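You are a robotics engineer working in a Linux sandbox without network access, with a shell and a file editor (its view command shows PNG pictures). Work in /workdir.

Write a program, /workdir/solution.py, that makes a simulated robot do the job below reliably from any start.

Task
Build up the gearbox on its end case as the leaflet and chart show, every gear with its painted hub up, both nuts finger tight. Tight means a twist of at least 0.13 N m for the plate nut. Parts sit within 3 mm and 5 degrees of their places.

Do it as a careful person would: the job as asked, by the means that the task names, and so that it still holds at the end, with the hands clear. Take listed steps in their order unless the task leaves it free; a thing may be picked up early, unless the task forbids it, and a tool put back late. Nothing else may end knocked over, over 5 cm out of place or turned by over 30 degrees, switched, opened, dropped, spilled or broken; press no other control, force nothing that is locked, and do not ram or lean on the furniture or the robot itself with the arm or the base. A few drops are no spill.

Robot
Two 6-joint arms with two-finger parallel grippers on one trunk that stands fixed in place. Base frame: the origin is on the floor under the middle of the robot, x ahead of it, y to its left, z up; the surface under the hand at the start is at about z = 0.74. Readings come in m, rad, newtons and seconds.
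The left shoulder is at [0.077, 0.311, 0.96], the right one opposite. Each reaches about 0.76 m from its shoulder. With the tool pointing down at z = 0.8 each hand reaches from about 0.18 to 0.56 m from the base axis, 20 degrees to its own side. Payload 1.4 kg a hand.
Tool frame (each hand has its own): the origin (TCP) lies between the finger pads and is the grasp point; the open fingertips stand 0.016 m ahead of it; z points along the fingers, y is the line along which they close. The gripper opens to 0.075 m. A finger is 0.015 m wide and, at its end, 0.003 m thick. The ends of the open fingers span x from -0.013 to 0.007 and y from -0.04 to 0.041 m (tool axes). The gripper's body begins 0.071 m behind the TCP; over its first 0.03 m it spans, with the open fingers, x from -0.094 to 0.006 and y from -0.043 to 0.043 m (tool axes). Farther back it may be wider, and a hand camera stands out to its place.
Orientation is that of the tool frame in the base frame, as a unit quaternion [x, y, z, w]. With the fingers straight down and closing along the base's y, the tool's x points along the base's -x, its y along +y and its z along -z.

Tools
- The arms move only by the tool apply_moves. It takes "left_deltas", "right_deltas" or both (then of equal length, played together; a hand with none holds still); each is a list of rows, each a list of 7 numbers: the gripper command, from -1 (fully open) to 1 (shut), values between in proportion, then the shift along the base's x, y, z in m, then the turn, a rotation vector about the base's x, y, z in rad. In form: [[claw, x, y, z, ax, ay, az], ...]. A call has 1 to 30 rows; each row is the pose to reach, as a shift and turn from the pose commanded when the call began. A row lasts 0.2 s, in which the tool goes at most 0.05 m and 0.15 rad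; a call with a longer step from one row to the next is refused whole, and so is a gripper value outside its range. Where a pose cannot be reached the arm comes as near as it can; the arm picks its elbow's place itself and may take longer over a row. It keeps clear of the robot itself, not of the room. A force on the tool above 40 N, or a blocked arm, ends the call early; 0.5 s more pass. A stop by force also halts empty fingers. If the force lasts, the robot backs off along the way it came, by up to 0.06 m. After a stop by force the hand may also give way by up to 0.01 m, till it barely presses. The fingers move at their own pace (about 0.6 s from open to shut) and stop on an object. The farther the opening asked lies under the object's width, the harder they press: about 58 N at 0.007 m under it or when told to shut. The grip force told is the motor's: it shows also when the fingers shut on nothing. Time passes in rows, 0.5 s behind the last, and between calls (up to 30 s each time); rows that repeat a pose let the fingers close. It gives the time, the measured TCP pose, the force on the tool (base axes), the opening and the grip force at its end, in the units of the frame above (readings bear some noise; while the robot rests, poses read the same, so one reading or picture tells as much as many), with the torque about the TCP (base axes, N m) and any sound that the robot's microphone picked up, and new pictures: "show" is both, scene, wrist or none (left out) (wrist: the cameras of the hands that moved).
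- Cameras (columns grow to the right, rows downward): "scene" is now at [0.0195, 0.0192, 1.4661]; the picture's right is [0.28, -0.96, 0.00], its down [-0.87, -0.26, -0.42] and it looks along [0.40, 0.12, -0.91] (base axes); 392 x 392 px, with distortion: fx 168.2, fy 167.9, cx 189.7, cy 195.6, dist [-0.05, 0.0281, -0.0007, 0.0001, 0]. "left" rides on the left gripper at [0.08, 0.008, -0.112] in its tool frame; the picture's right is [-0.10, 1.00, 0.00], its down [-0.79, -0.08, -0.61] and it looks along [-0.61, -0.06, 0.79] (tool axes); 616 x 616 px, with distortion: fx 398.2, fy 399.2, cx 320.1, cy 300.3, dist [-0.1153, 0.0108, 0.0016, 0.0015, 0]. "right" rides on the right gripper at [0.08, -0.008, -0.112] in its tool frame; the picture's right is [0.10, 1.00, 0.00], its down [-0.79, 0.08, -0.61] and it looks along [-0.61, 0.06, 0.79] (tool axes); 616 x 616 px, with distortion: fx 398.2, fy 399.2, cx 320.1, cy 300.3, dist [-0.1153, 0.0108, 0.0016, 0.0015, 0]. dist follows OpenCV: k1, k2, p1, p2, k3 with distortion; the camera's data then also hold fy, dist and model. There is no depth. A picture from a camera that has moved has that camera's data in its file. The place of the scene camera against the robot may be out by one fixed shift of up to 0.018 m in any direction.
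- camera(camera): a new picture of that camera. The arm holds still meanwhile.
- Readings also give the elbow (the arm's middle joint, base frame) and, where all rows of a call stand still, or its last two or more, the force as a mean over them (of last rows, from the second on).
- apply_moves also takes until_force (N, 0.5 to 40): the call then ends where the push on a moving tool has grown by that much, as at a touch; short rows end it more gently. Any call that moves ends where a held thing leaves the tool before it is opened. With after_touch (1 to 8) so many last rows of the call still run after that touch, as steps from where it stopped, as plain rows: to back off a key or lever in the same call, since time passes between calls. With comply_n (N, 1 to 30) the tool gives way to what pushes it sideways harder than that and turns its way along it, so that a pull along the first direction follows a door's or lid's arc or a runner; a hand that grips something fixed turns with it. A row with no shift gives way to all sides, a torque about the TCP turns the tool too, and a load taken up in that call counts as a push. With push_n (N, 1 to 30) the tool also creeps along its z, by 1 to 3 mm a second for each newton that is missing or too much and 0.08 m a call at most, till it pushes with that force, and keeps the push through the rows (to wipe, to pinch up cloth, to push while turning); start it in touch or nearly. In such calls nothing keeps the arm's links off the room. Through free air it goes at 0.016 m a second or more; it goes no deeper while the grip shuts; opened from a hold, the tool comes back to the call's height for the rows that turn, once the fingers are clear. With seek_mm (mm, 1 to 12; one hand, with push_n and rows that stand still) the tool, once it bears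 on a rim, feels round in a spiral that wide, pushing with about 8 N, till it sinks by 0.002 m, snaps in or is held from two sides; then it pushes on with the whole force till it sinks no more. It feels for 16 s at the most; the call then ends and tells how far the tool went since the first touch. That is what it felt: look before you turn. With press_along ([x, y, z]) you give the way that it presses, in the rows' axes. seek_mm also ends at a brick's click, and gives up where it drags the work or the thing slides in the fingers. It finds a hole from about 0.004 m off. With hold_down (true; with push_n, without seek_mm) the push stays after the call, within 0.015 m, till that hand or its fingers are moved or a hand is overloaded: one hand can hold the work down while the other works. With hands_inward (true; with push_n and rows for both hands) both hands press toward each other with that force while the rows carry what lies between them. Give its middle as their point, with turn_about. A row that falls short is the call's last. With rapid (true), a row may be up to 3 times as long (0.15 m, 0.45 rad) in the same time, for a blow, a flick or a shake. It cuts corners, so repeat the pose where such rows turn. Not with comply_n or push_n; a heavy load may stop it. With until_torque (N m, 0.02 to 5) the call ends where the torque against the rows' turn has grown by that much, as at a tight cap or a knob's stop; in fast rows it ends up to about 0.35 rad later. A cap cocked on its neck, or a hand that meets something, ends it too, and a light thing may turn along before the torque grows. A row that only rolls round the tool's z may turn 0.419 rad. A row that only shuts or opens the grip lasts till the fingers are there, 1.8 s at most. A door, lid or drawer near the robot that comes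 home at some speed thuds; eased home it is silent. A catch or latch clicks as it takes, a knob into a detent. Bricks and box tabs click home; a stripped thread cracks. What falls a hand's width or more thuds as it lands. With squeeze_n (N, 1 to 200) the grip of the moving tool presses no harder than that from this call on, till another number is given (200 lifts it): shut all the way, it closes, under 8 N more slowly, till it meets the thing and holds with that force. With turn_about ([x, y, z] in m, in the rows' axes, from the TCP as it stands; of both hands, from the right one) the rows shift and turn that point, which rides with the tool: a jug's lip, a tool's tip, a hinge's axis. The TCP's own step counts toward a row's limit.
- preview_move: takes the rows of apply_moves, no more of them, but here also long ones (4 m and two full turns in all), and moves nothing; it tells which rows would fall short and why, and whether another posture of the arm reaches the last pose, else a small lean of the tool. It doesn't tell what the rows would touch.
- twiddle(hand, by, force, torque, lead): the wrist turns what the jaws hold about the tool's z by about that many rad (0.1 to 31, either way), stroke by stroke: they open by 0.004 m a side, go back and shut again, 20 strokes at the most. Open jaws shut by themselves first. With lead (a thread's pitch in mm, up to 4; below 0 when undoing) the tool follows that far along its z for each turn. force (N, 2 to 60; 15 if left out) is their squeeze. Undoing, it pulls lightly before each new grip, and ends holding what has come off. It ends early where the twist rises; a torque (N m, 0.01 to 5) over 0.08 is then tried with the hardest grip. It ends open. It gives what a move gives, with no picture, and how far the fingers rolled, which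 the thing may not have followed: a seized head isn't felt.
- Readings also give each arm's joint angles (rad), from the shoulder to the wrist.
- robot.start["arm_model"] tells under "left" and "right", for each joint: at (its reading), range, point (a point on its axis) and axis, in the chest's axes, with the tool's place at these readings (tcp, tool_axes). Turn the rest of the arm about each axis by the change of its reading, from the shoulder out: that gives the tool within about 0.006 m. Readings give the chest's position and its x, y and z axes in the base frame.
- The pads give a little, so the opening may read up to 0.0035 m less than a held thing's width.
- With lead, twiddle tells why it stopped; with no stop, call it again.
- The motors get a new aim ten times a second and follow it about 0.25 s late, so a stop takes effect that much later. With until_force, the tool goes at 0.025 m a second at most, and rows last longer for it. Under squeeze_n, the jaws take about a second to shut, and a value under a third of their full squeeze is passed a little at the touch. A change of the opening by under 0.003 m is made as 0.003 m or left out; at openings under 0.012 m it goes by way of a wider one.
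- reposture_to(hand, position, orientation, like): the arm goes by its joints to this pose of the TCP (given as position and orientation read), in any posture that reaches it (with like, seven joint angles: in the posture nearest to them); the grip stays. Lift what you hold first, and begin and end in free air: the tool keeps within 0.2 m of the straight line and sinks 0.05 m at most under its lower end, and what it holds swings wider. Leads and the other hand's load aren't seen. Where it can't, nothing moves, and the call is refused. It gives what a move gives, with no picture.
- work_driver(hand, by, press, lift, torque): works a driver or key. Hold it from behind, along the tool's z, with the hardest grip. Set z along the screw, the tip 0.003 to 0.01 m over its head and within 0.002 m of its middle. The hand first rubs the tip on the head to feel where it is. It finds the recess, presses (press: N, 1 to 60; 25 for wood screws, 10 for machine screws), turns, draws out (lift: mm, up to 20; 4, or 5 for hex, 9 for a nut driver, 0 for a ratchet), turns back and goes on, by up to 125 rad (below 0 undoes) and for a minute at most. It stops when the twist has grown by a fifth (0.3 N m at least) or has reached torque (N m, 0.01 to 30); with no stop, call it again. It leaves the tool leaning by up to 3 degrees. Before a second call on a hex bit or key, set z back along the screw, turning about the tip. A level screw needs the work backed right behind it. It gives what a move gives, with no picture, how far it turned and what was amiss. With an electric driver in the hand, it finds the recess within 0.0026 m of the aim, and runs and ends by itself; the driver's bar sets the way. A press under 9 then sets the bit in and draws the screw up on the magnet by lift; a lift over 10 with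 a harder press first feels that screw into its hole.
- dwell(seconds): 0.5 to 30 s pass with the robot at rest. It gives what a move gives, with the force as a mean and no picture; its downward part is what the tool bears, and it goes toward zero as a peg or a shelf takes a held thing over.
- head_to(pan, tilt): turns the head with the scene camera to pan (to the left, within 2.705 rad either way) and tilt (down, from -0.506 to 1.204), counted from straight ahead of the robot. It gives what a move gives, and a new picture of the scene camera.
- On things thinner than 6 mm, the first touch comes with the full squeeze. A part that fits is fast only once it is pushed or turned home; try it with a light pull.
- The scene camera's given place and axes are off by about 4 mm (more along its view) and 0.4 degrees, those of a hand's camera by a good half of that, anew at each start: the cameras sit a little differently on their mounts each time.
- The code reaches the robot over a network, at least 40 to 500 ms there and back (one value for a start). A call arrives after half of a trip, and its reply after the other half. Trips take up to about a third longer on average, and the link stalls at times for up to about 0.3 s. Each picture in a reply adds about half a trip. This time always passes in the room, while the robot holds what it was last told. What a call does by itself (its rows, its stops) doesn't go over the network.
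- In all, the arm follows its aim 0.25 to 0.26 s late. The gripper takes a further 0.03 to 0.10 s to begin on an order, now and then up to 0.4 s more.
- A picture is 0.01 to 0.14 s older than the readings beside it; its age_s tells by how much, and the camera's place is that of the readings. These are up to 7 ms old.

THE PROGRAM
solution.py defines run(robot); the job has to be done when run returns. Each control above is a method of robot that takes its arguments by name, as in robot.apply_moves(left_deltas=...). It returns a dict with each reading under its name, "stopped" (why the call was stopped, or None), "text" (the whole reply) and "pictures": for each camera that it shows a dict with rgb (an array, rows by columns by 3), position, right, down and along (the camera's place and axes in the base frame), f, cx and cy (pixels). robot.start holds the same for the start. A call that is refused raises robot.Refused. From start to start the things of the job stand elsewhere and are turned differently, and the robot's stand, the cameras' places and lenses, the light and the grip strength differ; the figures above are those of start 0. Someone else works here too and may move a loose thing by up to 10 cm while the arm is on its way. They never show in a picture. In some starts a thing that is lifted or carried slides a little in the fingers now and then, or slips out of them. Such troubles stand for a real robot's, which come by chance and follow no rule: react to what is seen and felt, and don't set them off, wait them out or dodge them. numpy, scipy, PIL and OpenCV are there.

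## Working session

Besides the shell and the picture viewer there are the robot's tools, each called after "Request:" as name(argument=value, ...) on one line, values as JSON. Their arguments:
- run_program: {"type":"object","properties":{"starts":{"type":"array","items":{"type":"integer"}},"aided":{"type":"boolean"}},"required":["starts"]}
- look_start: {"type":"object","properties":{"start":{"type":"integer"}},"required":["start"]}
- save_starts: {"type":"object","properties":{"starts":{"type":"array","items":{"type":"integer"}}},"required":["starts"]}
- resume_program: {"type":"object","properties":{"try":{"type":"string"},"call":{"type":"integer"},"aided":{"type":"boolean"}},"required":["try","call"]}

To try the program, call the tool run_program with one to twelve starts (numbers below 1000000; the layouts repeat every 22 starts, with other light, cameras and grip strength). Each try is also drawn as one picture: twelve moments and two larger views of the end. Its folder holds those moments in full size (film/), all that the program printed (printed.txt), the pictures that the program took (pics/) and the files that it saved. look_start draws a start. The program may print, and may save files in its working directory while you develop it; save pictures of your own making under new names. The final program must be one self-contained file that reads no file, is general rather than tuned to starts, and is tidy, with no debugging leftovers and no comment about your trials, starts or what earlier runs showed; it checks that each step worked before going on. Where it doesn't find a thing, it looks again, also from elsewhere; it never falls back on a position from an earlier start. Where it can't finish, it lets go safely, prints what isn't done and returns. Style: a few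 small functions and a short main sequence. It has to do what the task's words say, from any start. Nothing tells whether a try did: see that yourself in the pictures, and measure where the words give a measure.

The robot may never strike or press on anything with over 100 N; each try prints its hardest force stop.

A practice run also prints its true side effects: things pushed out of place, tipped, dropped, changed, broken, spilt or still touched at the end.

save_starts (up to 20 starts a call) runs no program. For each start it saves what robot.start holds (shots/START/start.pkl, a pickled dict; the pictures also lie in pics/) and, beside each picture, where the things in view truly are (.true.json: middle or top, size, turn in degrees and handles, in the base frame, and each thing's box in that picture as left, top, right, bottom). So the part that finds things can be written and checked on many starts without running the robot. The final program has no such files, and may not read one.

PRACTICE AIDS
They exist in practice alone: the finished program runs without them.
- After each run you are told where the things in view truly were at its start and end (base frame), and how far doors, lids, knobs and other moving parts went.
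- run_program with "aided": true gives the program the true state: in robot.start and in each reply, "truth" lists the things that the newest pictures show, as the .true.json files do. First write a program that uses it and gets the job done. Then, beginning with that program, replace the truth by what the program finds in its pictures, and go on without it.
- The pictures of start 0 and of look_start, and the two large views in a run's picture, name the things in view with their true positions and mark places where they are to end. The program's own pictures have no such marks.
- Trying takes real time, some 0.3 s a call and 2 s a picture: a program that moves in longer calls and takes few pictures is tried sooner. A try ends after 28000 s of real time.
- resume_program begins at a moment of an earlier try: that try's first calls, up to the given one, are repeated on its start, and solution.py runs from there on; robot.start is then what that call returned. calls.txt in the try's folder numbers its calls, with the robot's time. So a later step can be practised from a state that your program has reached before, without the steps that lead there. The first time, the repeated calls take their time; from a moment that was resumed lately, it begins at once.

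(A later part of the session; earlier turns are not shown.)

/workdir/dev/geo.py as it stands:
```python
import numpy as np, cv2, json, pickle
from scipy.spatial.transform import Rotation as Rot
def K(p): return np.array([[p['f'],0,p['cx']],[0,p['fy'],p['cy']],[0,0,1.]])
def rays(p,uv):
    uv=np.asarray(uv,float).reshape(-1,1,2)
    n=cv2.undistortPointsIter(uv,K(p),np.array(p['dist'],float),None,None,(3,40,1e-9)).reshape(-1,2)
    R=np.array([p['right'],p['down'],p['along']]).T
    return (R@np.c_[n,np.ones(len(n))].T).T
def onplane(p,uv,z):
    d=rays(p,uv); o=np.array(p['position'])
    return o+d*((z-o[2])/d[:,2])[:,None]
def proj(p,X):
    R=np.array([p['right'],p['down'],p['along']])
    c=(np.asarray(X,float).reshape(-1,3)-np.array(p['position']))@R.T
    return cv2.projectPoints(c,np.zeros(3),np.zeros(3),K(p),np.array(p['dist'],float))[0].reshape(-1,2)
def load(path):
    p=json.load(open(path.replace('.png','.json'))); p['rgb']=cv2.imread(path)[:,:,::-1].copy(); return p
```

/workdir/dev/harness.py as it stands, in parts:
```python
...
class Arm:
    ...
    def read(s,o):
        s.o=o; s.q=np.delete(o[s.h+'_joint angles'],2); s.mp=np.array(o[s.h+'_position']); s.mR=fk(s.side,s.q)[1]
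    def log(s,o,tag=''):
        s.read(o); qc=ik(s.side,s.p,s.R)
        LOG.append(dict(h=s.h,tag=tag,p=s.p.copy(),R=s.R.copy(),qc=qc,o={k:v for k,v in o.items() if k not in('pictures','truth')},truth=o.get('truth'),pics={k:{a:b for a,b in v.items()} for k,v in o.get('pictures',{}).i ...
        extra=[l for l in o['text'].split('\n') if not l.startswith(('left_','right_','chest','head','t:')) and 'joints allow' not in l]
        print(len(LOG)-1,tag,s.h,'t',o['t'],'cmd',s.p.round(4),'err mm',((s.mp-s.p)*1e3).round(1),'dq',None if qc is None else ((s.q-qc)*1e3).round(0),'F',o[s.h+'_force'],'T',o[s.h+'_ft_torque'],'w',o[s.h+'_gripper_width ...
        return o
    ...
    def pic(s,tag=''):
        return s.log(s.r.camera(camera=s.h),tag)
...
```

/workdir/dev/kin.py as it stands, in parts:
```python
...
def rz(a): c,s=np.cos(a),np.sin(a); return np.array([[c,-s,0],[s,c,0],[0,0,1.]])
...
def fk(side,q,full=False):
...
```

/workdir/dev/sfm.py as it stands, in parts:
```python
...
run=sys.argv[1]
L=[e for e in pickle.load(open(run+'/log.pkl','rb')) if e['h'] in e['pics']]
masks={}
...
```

View /workdir/pics/m.png

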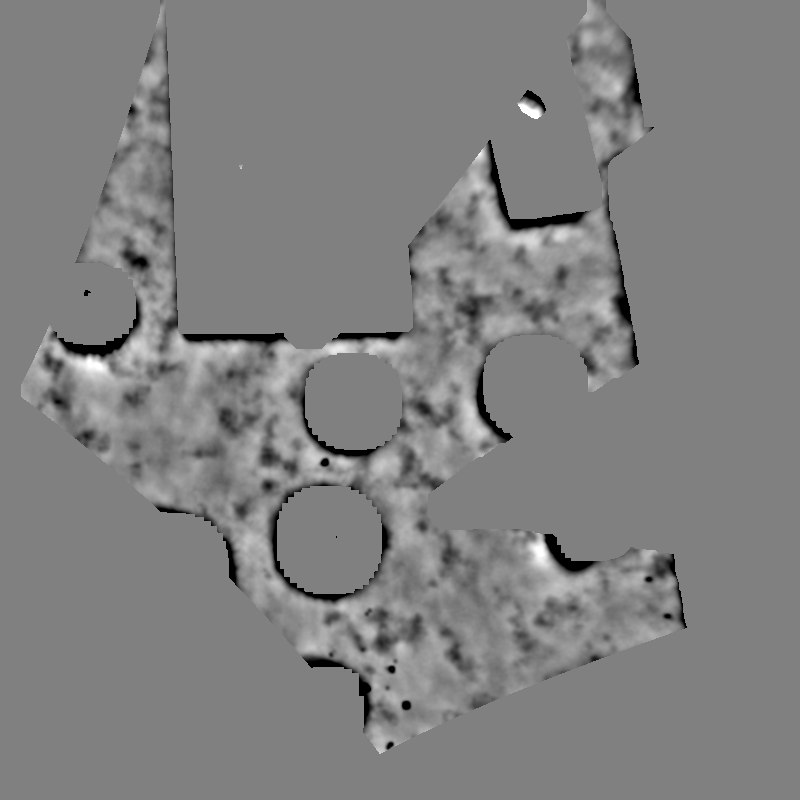

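```bash
cd /workdir; cat > dev/ba.py <<'E'
import sys,time; sys.path.insert(0,'dev')
from geo import *; from kin import *
np.set_printoptions(precision=2,suppress=True,linewidth=180)
run=sys.argv[1]
L=[e for e in pickle.load(open(run+'/log.pkl','rb')) if e['h'] in e['pics']]
M=pickle.load(open(run+'/M.pkl','rb'))
P=[e['pics'][e['h']] for e in L]; n=len(P)
def und(p,uv): 
    x=cv2.undistortPointsIter(uv.reshape(-1,1,2).astype(float),K(p),np.array(p['dist']),None,None,(3,40,1e-9)).reshape(-1,2); return np.c_[x,np.ones(len(x))]
I=np.concatenate([[m[0]]*len(m[2]) for m in M]); J=np.concatenate([[m[1]]*len(m[2]) for m in M])
A=und(P[0],np.concatenate([m[2] for m in M])); B=und(P[0],np.concatenate([m[3] for m in M]))
R0=np.array([Rot.from_matrix(np.array([p['right'],p['down'],p['along']]).T).as_matrix() for p in P]); c0=np.array([p['position'] for p in P])
R=R0.copy(); c=c0.copy()
def hit(I,A):
    d=np.einsum('nij,nj->ni',R[I],A); t=(0.74-c[I,2])/d[:,2]; X=c[I]+d*t[:,None]
    G=np.eye(3)[:2][None]-d[:,:2,None]/d[:,2,None,None]*np.array([0,0,1.])
    v=d*t[:,None]; S=np.zeros((len(d),3,3)); S[:,0,1]=v[:,2];S[:,0,2]=-v[:,1];S[:,1,0]=-v[:,2];S[:,1,2]=v[:,0];S[:,2,0]=v[:,1];S[:,2,1]=-v[:,0]
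    return X[:,:2],np.concatenate([G,G@S],2),np.linalg.norm(v,axis=1)
import scipy.sparse as sp
for it in range(25):
    a,Ja,da=hit(I,A); b,Jb,db=hit(J,B); r=a-b
    s=np.hypot(da,db)/400*0.7+0.0001; e=np.linalg.norm(r,axis=1)/s
    w=1/s/np.sqrt(1+(e/max(1.5,30*0.6**it))**2)
    rows=np.repeat(np.arange(2*len(r)),12); cols=np.repeat(np.c_[I[:,None]*6+np.arange(6),J[:,None]*6+np.arange(6)],2,axis=0).ravel()
    Jm=sp.csr_matrix(((np.concatenate([Ja,-Jb],2)*w[:,None,None]).ravel(),(rows,cols)),shape=(2*len(r),6*n))
    H=(Jm.T@Jm).toarray(); g=Jm.T@(r*w[:,None]).ravel()
    pw=np.tile([1/0.01**2]*3+[1/0.1**2]*3,n); x=np.c_[c-c0,Rot.from_matrix(R@R0.transpose(0,2,1)).as_rotvec()].ravel()
    # scale gauge: hold the mean height
    z=np.tile([0,0,1,0,0,0.],n)*1e4
    dx=-np.linalg.solve(H+np.diag(pw)+np.outer(z,z),g+pw*x+z*(z@x)).reshape(n,6)
    c+=dx[:,:3]; R=Rot.from_rotvec(dx[:,3:]).as_matrix()@R
print('median err mm',np.median(np.linalg.norm(r,axis=1))*1e3,np.median(e))
C=np.sqrt(np.diag(np.linalg.inv(H+np.diag(pw*1e3)))).reshape(n,6)
pickle.dump((R,c),open(run+'/poses.pkl','wb'))
for k,e in enumerate(L):
    sd=1 if e['h']=='left' else -1; q=np.delete(e['o'][e['h']+'_joint angles'],2); p,Rt=fk(sd,q)
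    dR=R[k]@R0[k].T; pt=c[k]+dR@(p-c0[k])
    print(k,e['h'][0],q,'dTCP',(pt-p)*1e3,'drot tool',np.degrees(Rt.T@Rot.from_matrix(dR).as_rotvec()),'sd',C[k,:3].max().round(4)*1e3,np.degrees(C[k,3:].max()).round(2))
E
time python3 dev/ba.py runs/004_start0
```

```text
median err mm 0.4792751294167121 0.4734876095568038
0 l [-0.44  0.4   1.46  1.29  1.58 -0.45] dTCP [3.64 0.27 1.89] drot tool [ 3.12 -2.7  -2.24] sd 0.2 0.03
1 l [-0.46  0.58  1.38  1.19  1.58  0.22] dTCP [ 5.35 -1.26  3.68] drot tool [ 4.09 -0.15 -1.88] sd 0.1 0.03
2 l [-0.35  0.53  1.49  1.14  1.58 -1.02] dTCP [3.06 0.63 0.24] drot tool [ 1.21 -3.83 -2.4 ] sd 0.1 0.02
3 l [-0.41  0.47  1.66  0.72  1.45 -0.4 ] dTCP [ 3.01 -1.08  3.33] drot tool [ 2.96 -2.26 -1.83] sd 0.1 0.03
4 l [-0.43  0.54  1.56  0.53  1.51 -0.08] dTCP [ 1.95 -1.55  4.52] drot tool [ 3.5  -1.19 -1.9 ] sd 0.2 0.04
5 l [-0.58  0.71  1.36  1.05  1.58  0.8 ] dTCP [ 6.32 -0.48  4.97] drot tool [ 3.5   2.03 -1.98] sd 0.2 0.04
6 l [-0.44  0.95  0.97  1.36  1.63 -0.41] dTCP [5.66 1.49 0.18] drot tool [ 3.43 -2.9  -2.37] sd 0.2 0.04
7 l [-0.62  0.55  1.9   0.72  1.58 -0.61] dTCP [ 5.43 -2.22  0.18] drot tool [ 2.89 -3.23 -2.16] sd 0.2 0.04
8 l [-0.66  0.78  1.57  1.02  1.6  -0.15] dTCP [ 8.44 -1.29  0.24] drot tool [ 4.38 -2.15 -1.78] sd 0.2 0.07
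9 l [-0.45  0.8   1.45  0.89  1.58 -0.43] dTCP [3.59 0.5  1.78] drot tool [ 3.18 -2.52 -2.36] sd 0.2 0.03
10 l [-0.57  0.48  2.14  0.02  1.27 -0.48] dTCP [ 2.24 -1.86  4.97] drot tool [ 2.71 -2.42 -1.89] sd 0.1 0.03
11 l [-0.79  1.22  0.63  0.84  1.52 -0.1 ] dTCP [3.06 1.05 2.52] drot tool [ 3.84 -1.05 -2.1 ] sd 0.3 0.06
12 l [-0.35  1.11  0.93  0.69  1.51 -0.15] dTCP [2.37 0.01 2.78] drot tool [ 3.22 -1.12 -2.02] sd 0.2 0.07
13 l [-0.35  0.61  1.11  1.26  1.51 -0.34] dTCP [ 3.86 -0.46  2.82] drot tool [ 3.21 -2.29 -1.95] sd 0.2 0.03
14 l [ 0.    0.65  1.02  1.46  1.56 -0.01] dTCP [ 3.6  -2.69  3.08] drot tool [ 3.46 -1.25 -1.92] sd 0.2 0.03
15 l [0.23 0.66 1.   1.41 1.58 0.22] dTCP [ 1.75 -2.74  2.84] drot tool [ 3.29 -0.28 -1.92] sd 0.2 0.03
16 l [ 0.31  0.72  0.91  1.49  1.58 -0.72] dTCP [ 2.62 -0.45  0.34] drot tool [ 1.63 -2.66 -2.37] sd 0.2 0.02
17 l [ 0.36  0.53  1.26  1.37  1.58 -1.37] dTCP [ 1.54 -0.54 -0.64] drot tool [-0.1  -3.04 -2.43] sd 0.2 0.03
18 l [0.16 0.69 1.   1.47 1.58 1.01] dTCP [ 3.54 -3.2   4.16] drot tool [ 2.49  2.1  -1.83] sd 0.2 0.03
19 l [0.26 0.34 1.61 0.79 1.68 0.26] dTCP [ 0.61 -0.95  2.33] drot tool [ 2.91  0.09 -2.13] sd 0.2 0.03
20 l [ 0.38 -0.1   2.28  0.24  1.83  0.27] dTCP [-1.2  -1.58  1.2 ] drot tool [ 2.71  0.13 -1.56] sd 0.2 0.03
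21 l [0.31 0.22 1.78 1.13 1.58 0.31] dTCP [ 1.47 -4.47  2.65] drot tool [ 3.09 -0.24 -1.97] sd 0.2 0.02
22 l [ 0.46 -0.11  2.65 -0.01  1.85  0.36] dTCP [-1.62 -1.86  1.27] drot tool [ 2.6   0.29 -1.74] sd 0.2 0.03
23 l [0.32 0.21 1.71 1.22 1.58 0.32] dTCP [ 1.69 -4.65  2.58] drot tool [ 3.11 -0.22 -2.02] sd 0.2 0.02
24 l [0.18 0.5  1.43 1.22 1.58 0.19] dTCP [ 2.53 -3.54  2.8 ] drot tool [ 3.21 -0.46 -2.02] sd 0.2 0.03
25 l [0.02 0.5  1.44 1.21 1.58 0.04] dTCP [ 3.11 -1.8   2.97] drot tool [ 3.34 -0.9  -2.21] sd 0.2 0.03
26 l [0.45 0.67 1.16 1.31 1.57 0.44] dTCP [ 2.42 -2.51  1.93] drot tool [ 2.96  0.29 -2.  ] sd 0.2 0.03
27 l [0.2  0.94 0.62 1.31 1.62 0.21] dTCP [ 1.76 -1.14  2.67] drot tool [ 3.14 -0.27 -1.94] sd 0.2 0.04
28 l [0.2  0.77 1.4  0.46 1.59 0.03] dTCP [ 0.63 -0.08  2.74] drot tool [ 2.72 -0.55 -1.68] sd 0.2 0.04
29 l [0.21 0.81 0.74 1.22 1.63 0.19] dTCP [1.83 0.69 2.84] drot tool [ 3.07 -0.31 -1.96] sd 0.2 0.04
30 l [-0.48  0.2   1.53  1.4   1.57 -0.47] dTCP [ 5.2  -0.96  1.28] drot tool [ 3.05 -3.   -2.13] sd 0.2 0.03
31 r [0.41 0.38 1.48 1.28 1.57 0.4 ] dTCP [ 2.89 -2.91  1.77] drot tool [-2.39 -0.08  4.82] sd 0.2 0.03
32 r [ 0.44  0.56  1.41  1.18  1.57 -0.24] dTCP [ 1.71 -4.15  0.73] drot tool [-1.9  -1.41  4.95] sd 0.2 0.03
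33 r [0.32 0.53 1.5  1.14 1.57 1.  ] dTCP [ 3.99 -2.21  2.37] drot tool [-2.    1.31  4.46] sd 0.2 0.03
34 r [0.39 0.46 1.68 0.71 1.69 0.39] dTCP [ 2.13 -3.93  1.68] drot tool [-2.35  0.2   4.9 ] sd 0.1 0.03
35 r [ 0.21  0.45  1.71  0.47  1.51 -0.11] dTCP [ 1.23 -4.91  2.79] drot tool [-1.87 -0.92  4.62] sd 0.2 0.04
36 r [ 0.48  0.61  1.52  0.99  1.56 -0.9 ] dTCP [ 1.49 -5.17  0.17] drot tool [-0.81 -2.36  4.89] sd 0.2 0.03
37 r [0.39 0.67 1.52 1.12 1.52 0.36] dTCP [ 4.49 -1.54  0.29] drot tool [-2.47 -0.46  4.43] sd 0.2 0.04
38 r [0.6  0.88 1.35 0.92 1.56 0.27] dTCP [ 1.88 -4.06  0.94] drot tool [-2.42 -0.19  4.83] sd 0.2 0.05
39 r [ 0.67  0.53  2.13 -0.07  1.75  0.27] dTCP [ 0.1  -5.16  1.28] drot tool [-2.11  0.13  4.65] sd 0.2 0.04
40 r [0.69 1.04 1.03 1.05 1.58 0.33] dTCP [ 2.87 -5.46  0.24] drot tool [-2.24 -0.13  4.76] sd 0.2 0.06
41 r [ 0.79  0.62  2.02 -0.12  1.83  0.35] dTCP [ 0.38 -5.98 -0.12] drot tool [-2.09  0.38  4.61] sd 0.2 0.06
42 r [0.24 0.55 1.95 0.63 1.58 0.25] dTCP [ 4.09 -2.65  1.83] drot tool [-2.39 -0.57  4.65] sd 0.2 0.06
43 r [ 0.35  0.25  2.65 -0.4   1.78  0.27] dTCP [ 1.73 -3.7   2.37] drot tool [-2.39 -0.16  4.65] sd 0.2 0.05
44 r [0.5  0.33 2.32 0.48 1.58 0.49] dTCP [ 3.61 -2.59  2.04] drot tool [-2.38 -0.03  4.82] sd 0.3 0.06
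45 r [0.6  0.3  1.54 1.12 1.61 0.26] dTCP [ 0.71 -3.22  1.91] drot tool [-2.38 -0.26  4.89] sd 0.2 0.02
46 r [0.86 0.96 0.49 1.21 1.61 0.08] dTCP [-0.54 -4.47  0.  ] drot tool [-1.98 -0.34  4.62] sd 0.2 0.03
47 r [0.94 0.95 0.61 0.95 1.61 0.07] dTCP [-2.4  -5.48 -0.51] drot tool [-1.96 -0.19  4.35] sd 0.2 0.03
48 r [0.99 1.05 0.54 0.79 1.6  0.04] dTCP [-2.36 -6.47 -1.95] drot tool [-1.81 -0.12  4.35] sd 0.3 0.04
49 r [1.   0.99 0.67 0.92 1.96 0.52] dTCP [ 0.02 -6.1  -3.69] drot tool [-1.89  0.88  4.47] sd 0.3 0.04
50 r [ 0.87  0.88  0.8   0.81  1.26 -0.41] dTCP [-1.74 -7.6   0.98] drot tool [-1.62 -0.97  4.15] sd 0.2 0.03
51 r [ 0.71  0.44  1.43  0.74  1.56 -0.01] dTCP [-1.76 -3.72  1.45] drot tool [-2.21 -0.51  4.25] sd 0.2 0.03
52 r [0.38 0.02 1.73 1.39 1.58 0.36] dTCP [ 2.33 -0.8   1.64] drot tool [-2.48 -0.34  4.5 ] sd 0.2 0.03
real	0m1.505s
user	0m1.613s
sys	0m0.132s
```

```bash
cd /workdir; cat > dev/fitm.py <<'E'
import sys,time; sys.path.insert(0,'dev')
from geo import *; from kin import *
from scipy.optimize import least_squares
np.set_printoptions(precision=2,suppress=True,linewidth=180)
run=sys.argv[1]
L=[e for e in pickle.load(open(run+'/log.pkl','rb')) if e['h'] in e['pics']]
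R,c=pickle.load(open(run+'/poses.pkl','rb'))
D=[]
for k,e in enumerate(L):
    sd=1 if e['h']=='left' else -1; q=np.delete(e['o'][e['h']+'_joint angles'],2); p,Rt,P,A=fk(sd,q,True); pic=e['pics'][e['h']]
    R0=Rot.from_matrix(np.array([pic['right'],pic['down'],pic['along']]).T).as_matrix()
    ms=[(0,P[0]),(1.4,(P[1]+P[2])/2),(1.0,(P[2]+P[3])/2),(0.4,P[3]),(0.4,P[4]),(0.7,P[4]+Rt[:,2]*0.07)]
    tau=np.array([sum(A[j]@np.cross(x-P[j],[0,0,-9.8*m]) for m,x in ms[j:]) for j in range(6)])
    D.append(dict(sd=sd,q=q,Rm=Rt.T@R0,pm=Rt.T@(pic['position']-p),tau=tau,dq=np.clip((q-e['qc'])/0.008,-1,1),F=e['o'][e['h']+'_force']))
def res(x,use,verbose=False):
    g=x[:4]; out=[]
    for k,d in enumerate(D):
        y=x[4:].reshape(2,-1)[0 if d['sd']>0 else 1]*use
        q=d['q']+y[:6]+y[12:18]*d['tau']+y[18:24]*d['dq']+y[24:30]*np.tanh(d['tau']/0.1)
        p,Rt=fk(d['sd'],q); p=p+Rt@y[6:9]+y[30:33]; Rt=Rt@Rot.from_rotvec(y[9:12]).as_matrix()
        pc=p+Rt@d['pm']; Rc=Rt@d['Rm']
        o=np.array([.4,.2,.74]); ck=o+rz(g[2])@(c[k]-o)*(1+g[3])+[g[0],g[1],0]; Rk=rz(g[2])@R[k]
        pt=ck-Rk@d['Rm'].T@d['pm']
        out.append(np.r_[(pt-p)*1e3,np.degrees(Rot.from_matrix(Rk@Rc.T).as_rotvec())*3])
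    out=np.array(out)
    if verbose: return out
    return np.r_[out.ravel(),x*10]
for name,idx in [('off+tool',range(12)),('+comp',range(18)),('+back',list(range(18))+list(range(18,24))),('+gravback',list(range(18))+list(range(24,30))),('all',range(33))]:
    use=np.zeros(33); use[list(idx)]=1
    x=least_squares(res,np.zeros(70),args=(use,)).x; r=res(x,use,True)
    print(name,'rms mm',r[:,:3].std(0),'deg',r[:,3:].std(0)/3,'g',x[:4]*1e3)
    for y in x[4:].reshape(2,-1): print('   off',y[:6]*1e3,'tool',y[6:12]*1e3,'\n      comp',y[12:18]*1e3,'back',y[18:24]*1e3,'gb',y[24:30]*1e3,y[30:]*1e3)
E
time python3 dev/fitm.py runs/004_start0
```

```text
off+tool rms mm [1.83 1.35 0.87] deg [0.33 0.36 0.18] g [-2.04  5.15  9.87 -3.39]
   off [-29.24  -4.09   9.71 -15.19 -57.7    8.37] tool [ 0.73  1.63 -2.62  4.43 -8.26 -8.44] 
      comp [-0. -0. -0.  0. -0. -0.] back [-0. -0.  0. -0. -0.  0.] gb [-0.  0.  0. -0.  0. -0.] [-0. -0. -0.]
   off [ -5.9   19.96 -18.1   -1.69 -23.02  33.03] tool [ -0.27  -1.33  -3.99 -20.23  -9.07  33.09] 
      comp [0. 0. 0. 0. 0. 0.] back [0. 0. 0. 0. 0. 0.] gb [0. 0. 0. 0. 0. 0.] [0. 0. 0.]
+comp rms mm [1.32 1.18 0.81] deg [0.32 0.25 0.19] g [-2.76  4.27  7.09 -6.99]
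   off [-26.78 -18.86   4.78 -14.97 -56.81   8.27] tool [ 0.37  1.01  0.49  5.95 -7.06 -8.31] 
      comp [  0.     0.71   1.69  17.35 -60.25  -0.  ] back [ 0. -0. -0.  0.  0.  0.] gb [-0.  0.  0. -0. -0. -0.] [-0. -0.  0.]
   off [ -6.68   2.96 -21.18 -11.66 -31.67  33.96] tool [ -0.61  -1.67  -1.15 -10.34  -8.62  34.03] 
      comp [ 0.    0.28  3.74 19.06  2.71  0.  ] back [0. 0. 0. 0. 0. 0.] gb [0. 0. 0. 0. 0. 0.] [0. 0. 0.]
+back rms mm [1.2  0.91 0.73] deg [0.31 0.21 0.12] g [-1.91  4.61  7.15 -5.91]
   off [-28.57 -16.38  -0.23 -12.5  -59.92   7.78] tool [-0.2   1.58  0.27  3.56 -7.75 -7.85] 
      comp [ -0.     0.69   1.95  15.32 -53.53   0.  ] back [ 3.93 -0.77 -1.37  0.84  3.7   1.35] gb [-0. -0. -0. -0. -0. -0.] [-0. -0. -0.]
   off [ -6.32   8.46 -24.63 -12.35 -32.57  33.48] tool [-1.06 -1.87 -2.05 -9.56 -9.67 33.56] 
      comp [-0.    0.07  3.97 20.07 34.18 -0.  ] back [4.6  0.84 2.18 0.38 0.8  0.87] gb [0. 0. 0. 0. 0. 0.] [0. 0. 0.]
+gravback rms mm [1.3  1.18 0.8 ] deg [0.32 0.25 0.19] g [-2.81  4.28  7.06 -7.22]
   off [-26.87  -8.97   3.02 -16.07 -56.93   8.19] tool [ 0.33  0.94  0.21  6.02 -7.1  -8.24] 
      comp [ 0.    0.63  1.68  9.52 47.27  0.  ] back [ 0. -0. -0.  0.  0.  0.] gb [ -0.    -8.97   3.02   3.79 -14.64  -0.  ] [-0.  0. -0.]
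   off [ -6.7    1.54 -10.74 -12.04 -31.86  33.96] tool [ -0.6   -1.6   -1.13 -10.15  -8.53  34.03] 
      comp [ 0.    0.25  3.89 22.24 10.53  0.  ] back [ 0. -0.  0.  0.  0.  0.] gb [  0.     1.54 -10.74  -2.14  -1.18   0.  ] [0. 0. 0.]
all rms mm [0.46 0.63 0.52] deg [0.29 0.13 0.12] g [-0.67  1.56 -3.87 -0.93]
   off [-13.27  -4.41   3.24 -15.12 -61.56   9.75] tool [ 0.61  0.33 -1.77  1.35 -6.18 -9.76] 
      comp [ 0.    0.49 -0.22  6.23  3.61  0.  ] back [ 2.96 -0.1  -0.42  1.2   2.7   1.57] gb [-0.   -4.41  3.24  2.55 -7.88  0.  ] [1.38 4.59 0.34]
   off [ -9.42  -8.07   1.15 -15.85 -37.77  37.23] tool [-0.08 -0.09 -1.22 -1.11 -3.14 37.23] 
      comp [ -0.     1.48   0.2    9.76 -15.08   0.  ] back [3.63 1.14 0.89 0.78 0.95 0.71] gb [-0.   -8.07  1.15  1.25  4.47  0.  ] [-0.71 -6.14 -0.57]
real	0m12.482s
user	0m14.939s
sys	0m0.132s
```

```bash
cd /workdir; cat > dev/edge.py <<'E'
import sys; sys.path.insert(0,'dev')
from geo import *; from kin import *
from scipy.optimize import least_squares
np.set_printoptions(precision=2,suppress=True,linewidth=180)
masks=pickle.load(open('dev/masks.pkl','rb'))
def views(run):
    L=[e for e in pickle.load(open(run+'/log.pkl','rb')) if e['h'] in e['pics']]
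    R,c=pickle.load(open(run+'/poses.pkl','rb')); V=[]
    for k,e in enumerate(L):
        p=dict(e['pics'][e['h']]); p['position']=c[k]; p['right'],p['down'],p['along']=R[k].T; p['mask']=masks[e['h']]; p['f32']=cv2.GaussianBlur(np.sqrt(p['rgb'].astype(np.float32))*16,(0,0),0.6); V.append(p)
    return V
def pj(p,X):
    C=(X-p['position'])@np.array([p['right'],p['down'],p['along']]).T
    x=C[:,:2]/np.maximum(C[:,2:],1e-3); r2=np.minimum((x**2).sum(1),2.5); d=p['dist']; k=1+d[0]*r2+d[1]*r2*r2
    return np.c_[p['f']*(x[:,0]*k+2*d[2]*x[:,0]*x[:,1]+d[3]*(r2+2*x[:,0]**2))+p['cx'],p['fy']*(x[:,1]*k+2*d[3]*x[:,0]*x[:,1]+d[2]*(r2+2*x[:,1]**2))+p['cy']]
def circ(c,r,eye=None,a0=-np.pi,a1=np.pi,n=24):
    b=0 if eye is None else np.arctan2(eye[1]-c[1],eye[0]-c[0]); a=b+a0+(a1-a0)*(np.arange(n)+.5)/n
    return np.c_[c[0]+r*np.cos(a),c[1]+r*np.sin(a),a*0+c[2]],np.c_[-np.sin(a),np.cos(a),a*0]
def line(a,b,n=16):
    a=np.array(a,float);b=np.array(b,float); t=(np.arange(n)+.5)/n
    return a+(b-a)*t[:,None],np.tile((b-a)/np.linalg.norm(b-a),(n,1))
def sides(c,r,z0,z1,eye,n=10):
    d=eye[:2]-np.array(c[:2]); b=np.arctan2(d[1],d[0]); w=np.arccos(min(1,r/np.linalg.norm(d)))
    return [line([c[0]+r*np.cos(a),c[1]+r*np.sin(a),z0],[c[0]+r*np.cos(a),c[1]+r*np.sin(a),z1],n) for a in (b-w,b+w)]
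def cat(l): return np.concatenate([a[0] for a in l]),np.concatenate([a[1] for a in l])
def meas(p,X,T,rng):
    u=pj(p,X); t=pj(p,X+T*1e-4)-u; t/=np.linalg.norm(t,axis=1)[:,None]+1e-12; n=np.c_[-t[:,1],t[:,0]]
    s=np.arange(-rng-1,rng+1.01,.5); S=(u[:,None]+n[:,None]*s[:,None]).astype(np.float32)
    I=sum(cv2.remap(p['f32'],S[...,0]+np.float32(k)*t[:,:1].astype(np.float32),S[...,1]+np.float32(k)*t[:,1:].astype(np.float32),cv2.INTER_LINEAR) for k in (-1,0,1))/3
    g=np.linalg.norm(I[:,2:]-I[:,:-2],axis=2); s=s[1:-1]
    k=np.argmax((g*np.exp(-.5*(s/rng/0.8)**2))[:,1:-1],1)+1; i=np.arange(len(k)); a,b,c=g[i,k-1],g[i,k],g[i,k+1]
    off=s[k]+.5*np.clip((a-c)/(2*(a-2*b+c)-1e-9),-1,1)
    ui=np.clip(u,0,615).astype(int); good=(u>4).all(1)&(u<611).all(1)&(p['mask'][ui[:,1],ui[:,0]]>0)&(b>6)&(b>=a)&(b>=c)
    return u+n*off[:,None],n,good
def fit(V,model,x,ranges=(8,5,3,2,2),sig=0.02):
    x=np.array(x,float)
    for rng in ranges:
        M=[meas(p,*model(x,p),rng) for p in V]
        def f(y): return np.concatenate([((pj(p,model(y,p)[0])-m[0])*m[1]).sum(1)[m[2]] for p,m in zip(V,M)]+[(y-x)/sig])
        o=least_squares(f,x,loss='cauchy',f_scale=max(rng/4,.5),x_scale=1e-3,max_nfev=8); x=o.x
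    return x,np.median(abs(o.fun)),len(o.fun)
def draw(p,X,sc=1):
    im=cv2.resize(p['rgb'][:,:,::-1],None,fx=sc,fy=sc,interpolation=cv2.INTER_CUBIC)
    for u in (pj(p,X)+.5)*sc-.5:
        if abs(u).max()<5000: cv2.circle(im,tuple((u*16).astype(int)),12,(255,0,255),-1,cv2.LINE_AA,4)
    return im
E
cat > dev/t3.py <<'E'
import sys; sys.path.insert(0,'dev')
from edge import *
V=views('runs/004_start0')
def tri(obs):
    A=np.zeros((3,3));b=np.zeros(3)
    for k,u,v in obs:
        d=rays(V[k],[(615-u,615-v)])[0]; d/=np.linalg.norm(d); M=np.eye(3)-np.outer(d,d); A+=M;b+=M@V[k]['position']
    return np.linalg.solve(A,b)
def m(k,col,row,x,y): return (k,(x-308*col)*2,(y-308*row)*2)
print('Ltop',tri([m(24,4,4,1367,1422),m(25,0,5,212,1733),m(21,1,4,413,1361)])*1e3)
print('Rtop',tri([m(24,4,4,1438,1420),m(25,0,5,275,1731),m(21,1,4,466,1361)])*1e3)
print('Lstud',tri([m(24,4,4,1284,1420),m(25,0,5,135,1733)])*1e3)
print('Rstud',tri([m(24,4,4,1508,1414),m(26,1,5,445,1739)])*1e3)
print('short',tri([m(24,4,4,1351,1497),m(25,0,5,174,1809),m(21,1,4,403,1439)])*1e3)
print('NL',tri([m(24,4,4,1289,1539),m(21,1,4,353,1480)])*1e3)
print('NR',tri([m(24,4,4,1489,1524),m(21,1,4,526,1470)])*1e3)
print('FL',tri([m(24,4,4,1308,1427),m(25,0,5,112,1738)])*1e3)
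print('FR',tri([m(24,4,4,1464,1423),m(26,1,5,465,1738)])*1e3)
E
python3 dev/t3.py
```

```text
Ltop [407.56 235.55 893.18]
Rtop [406.55 177.47 893.33]
Lstud [403.68 298.76 903.74]
Rstud [403.58 115.69 898.73]
short [367.13 256.74 791.64]
NL [326.44 335.89 742.4 ]
NR [326.14  82.39 751.36]
FL [491.48 337.81 726.07]
FR [470.29  80.78 762.17]
```

```bash
cd /workdir; cat > dev/t4.py <<'E'
import sys; sys.path.insert(0,'dev')
from edge import *
V=views('runs/004_start0')
T=json.load(open('shots/0/pics/000_scene.true.json'))['things']
A=[];B=[]
for t in T:
    if abs(t['centre'][1]-.716)<.002 or abs(t['centre'][1]+.055)<.002: continue
    r=0.015 if 'gear' in t['name'] else t['size'][0]/2
    c=np.array(t['centre']); h=t['foot_top_z'][1]
    def model(x,p): return cat([circ([x[0],x[1],x[2]],x[3],p['position'],np.pi/2,3*np.pi/2),circ([x[0],x[1],x[4]],x[3],p['position'],-np.pi/2,np.pi/2)])
    W=[p for p in V if np.linalg.norm(p['position']-c)<0.33 and (abs(pj(p,c[None])[0]-[308,140])<[280,120]).all()]
    c0=c[:2]-(np.array([-.0007,.0016])+np.array([[0,1],[-1,0]])@(c[:2]-[.4,.2])*.0039)
    x,e,n=fit(W,model,[c0[0],c0[1],h,r,h-0.01 if h>.755 else .74],(6,4,3,2,2))
    print(t['name'],len(W),c*1e3,x*1e3,round(e,2),n)
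    if len(W)>2: A.append(x[:2]);B.append(c[:2])
H,_=cv2.estimateAffinePartial2D(np.array(A),np.array(B),method=cv2.LMEDS); np.set_printoptions(precision=5); print(H,np.hypot(*H[0,:2])); print((np.array(A)@H[:,:2].T+H[:,2]-B).T*1e3)
E
python3 dev/t4.py
```

```text
eighteen tooth gear 3 [593. 490. 750.] [593.57 488.37 758.68  14.23 750.14] 0.25 41
twenty-three tooth gear 2 [406. 601. 750.] [403.85 598.78 758.58  15.61 751.19] 0.13 30
synchro hub 1 [ 575. -232.  745.] [ 578.8  -234.99  750.64   27.64  740.55] 0.05 49
twenty-three tooth gear 0 [260. 324. 750.] [260.22 321.85 760.    15.   750.  ] 0.0 5
thirty-five tooth gear 5 [306. 508. 750.] [307.74 506.5  757.5   14.67 754.27] 0.25 69
spacer sleeve 2 [ 268. -258.  745.] [ 272.36 -260.65  749.83   13.91  740.83] 0.08 94
spacer sleeve 7 [ 394. -133.  745.] [ 398.93 -135.5   749.61   13.81  740.24] 0.1 298
twenty-seven tooth gear 0 [291. 631. 750.] [290.02 628.97 760.    15.   750.  ] 0.0 5
thirty-one tooth gear 7 [413. 490. 750.] [413.04 488.55 759.28  14.02 747.04] 0.21 76
spacer sleeve 0 [258.  39. 745.] [259.33  36.85 750.    14.   740.  ] 0.0 5
synchro hub 1 [ 260. -166.  745.] [ 264.47 -169.01  750.27   27.88  740.91] 0.08 41
thirty-one tooth gear 4 [566. 388. 750.] [564.57 387.56 760.23  14.43 750.51] 0.12 40
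twenty-seven tooth gear 7 [436. 395. 750.] [436.08 393.96 759.15  13.48 749.56] 0.17 94
sealed bearing 6 [ 361. -214.  746.] [ 364.68 -216.03  751.96   19.06  738.28] 0.28 149
[[ 1.00654 -0.0019  -0.00237]
 [ 0.0019   1.00654 -0.00263]] 1.0065422201324516
[[ 1.1576   0.42021  5.43015 -0.54874 -0.84196 -0.18713  4.10556]
 [ 0.06253 -0.23047 -5.25447 -0.09932  0.53195 -0.26466 -5.38454]]
```

```bash
cd /workdir; cat > dev/t5.py <<'E'
import sys; sys.path.insert(0,'dev')
from edge import *
V=views('runs/004_start0')
W=[V[k] for k in (0,2,14,15,16,17,18,19,20,21,22,23,24,25,26,46,47,48,49,50,51)]
H=np.pi/2
def shaft(x,p): # x,y,r,ztop,rtop
    return cat([circ([x[0],x[1],x[3]],x[4],n=16)]+sides(x,x[2],x[3]-min(.09,x[3]-.772),x[3]-0.004,p['position']))
def pillar(x,p): # x,y,r,ztop,rstud,zstud,rtop
    return cat([circ([x[0],x[1],x[5]],x[6],n=12),circ([x[0],x[1],x[3]],x[2],p['position'],-2.2,2.2,12)]+sides(x,x[2],x[3]-.09,x[3]-0.002,p['position'])+sides(x,x[4],x[3]+.002,x[5]-0.004,p['position'],5))
def collar(x,p): return cat([circ(x[:3],x[3],p['position'],-2.2,2.2,12)])
def base(x,p):
    a,b,c,d,z,w=x; o=np.array([.4,.2,0]); Q=(np.array([[a,c,z],[a,d,z],[b,d,z],[b,c,z]])-o)@rz(w).T+o; l=[]
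    for i in range(4):
        u,v=Q[i].copy(),Q[(i+1)%4].copy(); nrm=np.cross(v-u,[0,0,1]); nrm*=np.sign(nrm@(u-Q.mean(0)))
        if nrm@(p['position']-u)>0: u[2]=v[2]=.74
        l.append(line(u,v,30))
    return cat(l)
S=[]
for m,x in [(shaft,[.4075,.2355,.0095,.893,.008]),(shaft,[.407,.1775,.0095,.893,.008]),(shaft,[.367,.2567,.0095,.7916,.008]),(pillar,[.407,.2985,.011,.882,.005,.902,.004]),(pillar,[.407,.1145,.011,.882,.005,.902,.004]),(base,[.326,.475,.08,.336,.746,0]),(collar,[.4075,.2355,.768,.016]),(collar,[.367,.2567,.768,.016])]:
    x,e,n=fit(W,m,x,(10,6,4,3,2,2)); print(m.__name__,x*1e3,round(e,2),n); S.append((m,x))
ims=[draw(p,np.concatenate([m(x,p)[0] for m,x in S]),1.25)[::-1,::-1][330:] for p in [V[k] for k in (24,22,17,49)]]
cv2.imwrite('pics/m.png',np.vstack([np.hstack(ims[:2]),np.hstack(ims[2:])]))
E
python3 dev/t5.py
```

```text
shaft [404.14 236.51   9.84 897.09   7.75] 0.23 394
shaft [404.24 178.42   9.83 896.93   7.86] 0.19 458
shaft [368.54 256.95   9.94 794.1    7.78] 0.23 377
pillar [404.04 299.49  11.11 883.7    4.86 902.94   3.97] 0.4 358
pillar [404.36 115.26  10.45 883.29   4.74 902.85   4.06] 0.38 309
base [326.39 481.91  79.7  335.18 747.51   1.63] 0.14 1015
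collar [404.16 236.47 766.71  17.1 ] 0.15 149
collar [368.71 256.96 766.57  17.15] 0.16 134
```

View /workdir/pics/m.png

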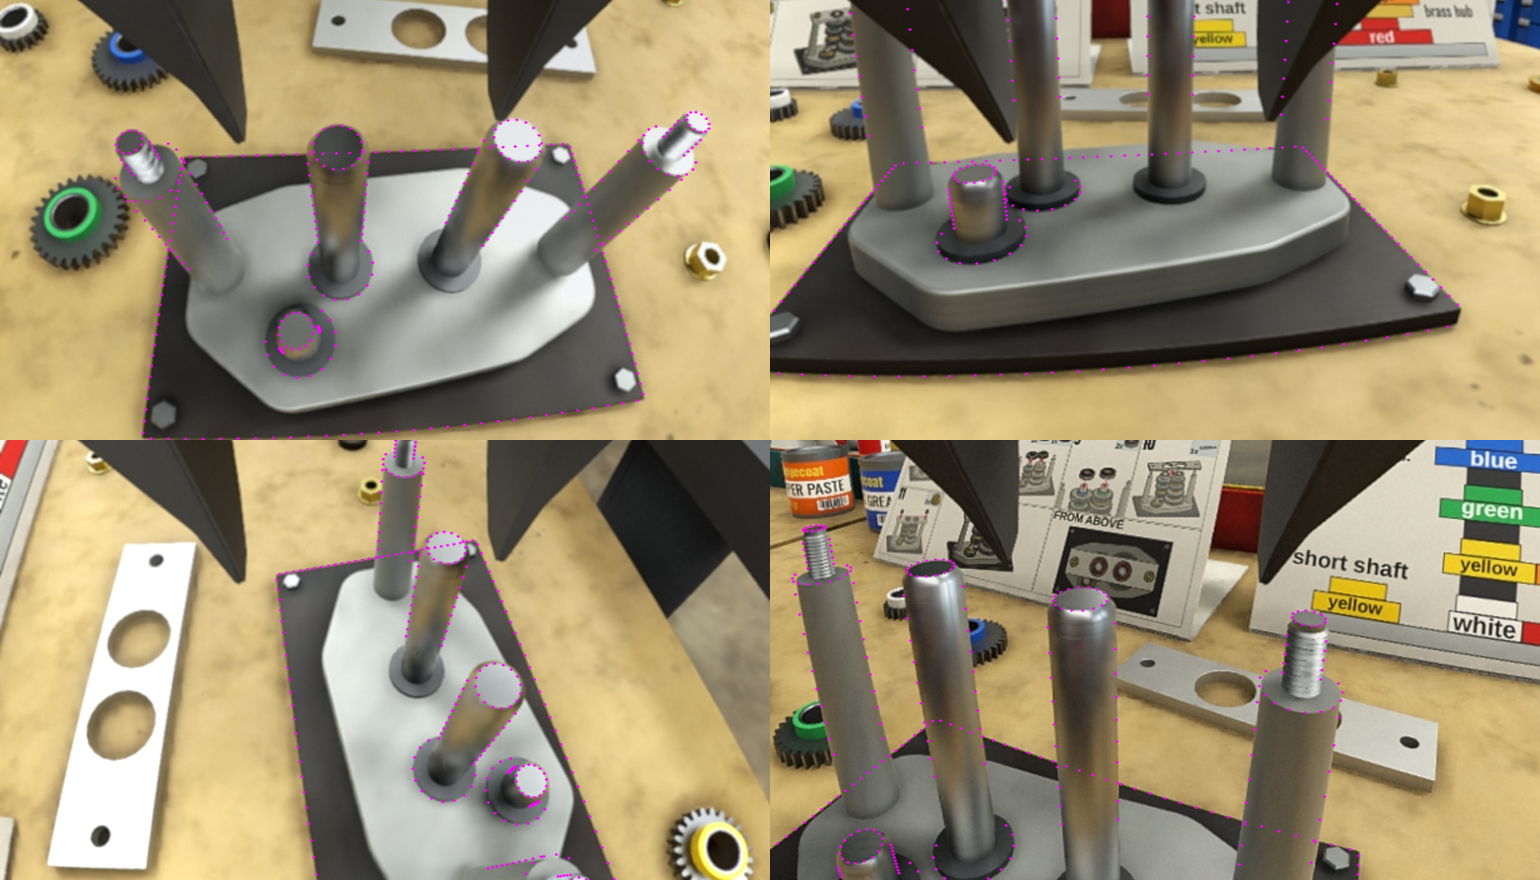

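```bash
cd /workdir; cat > dev/t6.py <<'E'
import sys; sys.path.insert(0,'dev')
from edge import *
V=views('runs/004_start0')
def top(p,c,z,w,n=300):
    g=(np.arange(n)-n/2+.5)/n*2*w; X,Y=np.meshgrid(c[0]-g,c[1]-g,indexing='ij'); u=pj(p,np.c_[X.ravel(),Y.ravel(),X.ravel()*0+z]).reshape(n,n,2).astype(np.float32)
    return cv2.remap(p['rgb'],u[...,0],u[...,1],cv2.INTER_CUBIC)[:,:,::-1].copy()
def ring(x,p): return circ(x[:3],x[3],n=32)
def far(x,p): return circ(x[:3],x[3],p['position'],np.pi/2,3*np.pi/2)
def near(x,p): return circ(x[:3],x[3],p['position'],-np.pi/2,np.pi/2)
for name,ks,c,rs in [('blue',(5,6,9,10,2),[.413,.4885,.76],(.0105,.014)),('sleeve',(32,36,37,38,39,40),[.3989,-.1355,.75],(.0108,.014)),('bearing',(32,33,36,37,42,43),[.3647,-.216,.752],(.0105,.0135,.0185,.021)),('hub',(44,31,37),[.2645,-.169,.75],(.011,.02,.028)),('nut',(37,40,41,36,39),None,(.005,))]:
    if c is None: c=list(onplane(V[40],[(615-247+4,615-398+9)],.753)[0])
    for r in rs:
        x,e,n=fit([V[k] for k in ks],ring,c+[r],(4,3,2,1.5,1.5)); print(name,x*1e3,round(e,2),n)
nut=x
def hexa(x,p):
    a=x[4]+np.arange(7)*np.pi/3; Q=np.c_[x[0]+x[3]/.866*np.cos(a),x[1]+x[3]/.866*np.sin(a),a*0+x[2]]
    return cat([line(Q[i],Q[i+1],4) for i in range(6)])
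for a in (0,.35,.7):
    x,e,n=fit([V[k] for k in (37,40,41,36,39)],hexa,list(nut[:3])+[.008,a],(4,3,2,1.5,1.5)); print('hex',x*1e3,e,n)
x,e,n=fit([V[k] for k in (40,41,36,39)],near,list(nut[:2])+[.741,.0105],(4,3,2,1.5,1.5)); print('flange',x*1e3,e,n)
Q=onplane(V[28],(615-np.array([[(1026-924)*2,(1777-1540)*2],[(1196-924)*2,(1762-1540)*2]])),.75); print(Q)
c=Q.mean(0); a=np.arctan2(*(Q[0]-Q[1])[1::-1])
W=[V[k] for k in (15,16,17,18,19,25,27,28,29,46)]
d=np.array([np.cos(a),np.sin(a),0])
for s,r in ((.092,.006),(-.092,.006),(.029,.0215),(-.029,.0215)):
    x,e,n=fit(W,ring,list(c+d*s)+[r],(8,4,3,2,1.5,1.5)); print('plate',x*1e3,round(e,2),n)
ims=[top(V[40],nut,nut[2],.015),top(V[9],[.413,.4885],.76,.015),top(V[40],[.3989,-.1355],.75,.015),top(V[42],[.3647,-.216],.752,.015),top(V[44],[.2645,-.169],.75,.015)]
for im in ims:
    for r in (50,100): cv2.circle(im,(150,150),r,(255,0,255),1)
F=[]
for h in ('left','right'):
    F.append(np.hstack([cv2.resize(cv2.imread(f'shots/{s}/pics/000_{h}.png')[225:275,x:x+50],(150,150),interpolation=cv2.INTER_NEAREST) for s in range(5) for x in (190,400)]))
cv2.imwrite('pics/m.png',np.vstack([np.hstack(ims)]+F))
E
python3 dev/t6.py
```

```text
blue [412.95 488.2  759.76  11.09] 0.12 35
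blue [413.43 488.08 759.22  13.75] 0.1 36
sleeve [ 399.14 -135.55  750.12   10.87] 0.16 93
sleeve [ 398.92 -135.68  749.74   13.76] 0.13 117
bearing [ 365.69 -217.02  751.96   11.06] 0.13 129
bearing [ 365.67 -217.09  751.94   13.15] 0.11 135
bearing [ 364.5  -216.12  752.07   19.04] 0.23 99
bearing [ 365.64 -217.15  750.72   20.36] 0.19 107
hub [ 265.4  -168.91  747.63   10.26] 0.07 42
hub [ 264.56 -168.99  750.21   19.86] 0.06 57
hub [ 264.67 -169.04  750.07   27.83] 0.1 52
nut [395.8   11.62 753.07   5.09] 0.11 122
hex [395.75  11.62 753.01   8.49 265.66] 0.07661944717390273 94
hex [395.75  11.61 753.02   8.47 279.81] 0.1028833617703449 98
hex [395.26  11.46 753.66   8.07 703.64] 0.19564375288436597 41
flange [395.61  11.49 741.53  11.46] 0.08028833199461718 67
[[0.6  0.23 0.75]
 [0.57 0.06 0.75]]
plate [596.91 233.94 749.4    5.14] 0.13 211
plate [570.06  51.69 749.76   5.15] 0.13 219
plate [587.58 171.48 749.48  21.35] 0.08 257
plate [579.11 114.05 749.59  21.35] 0.08 267
```

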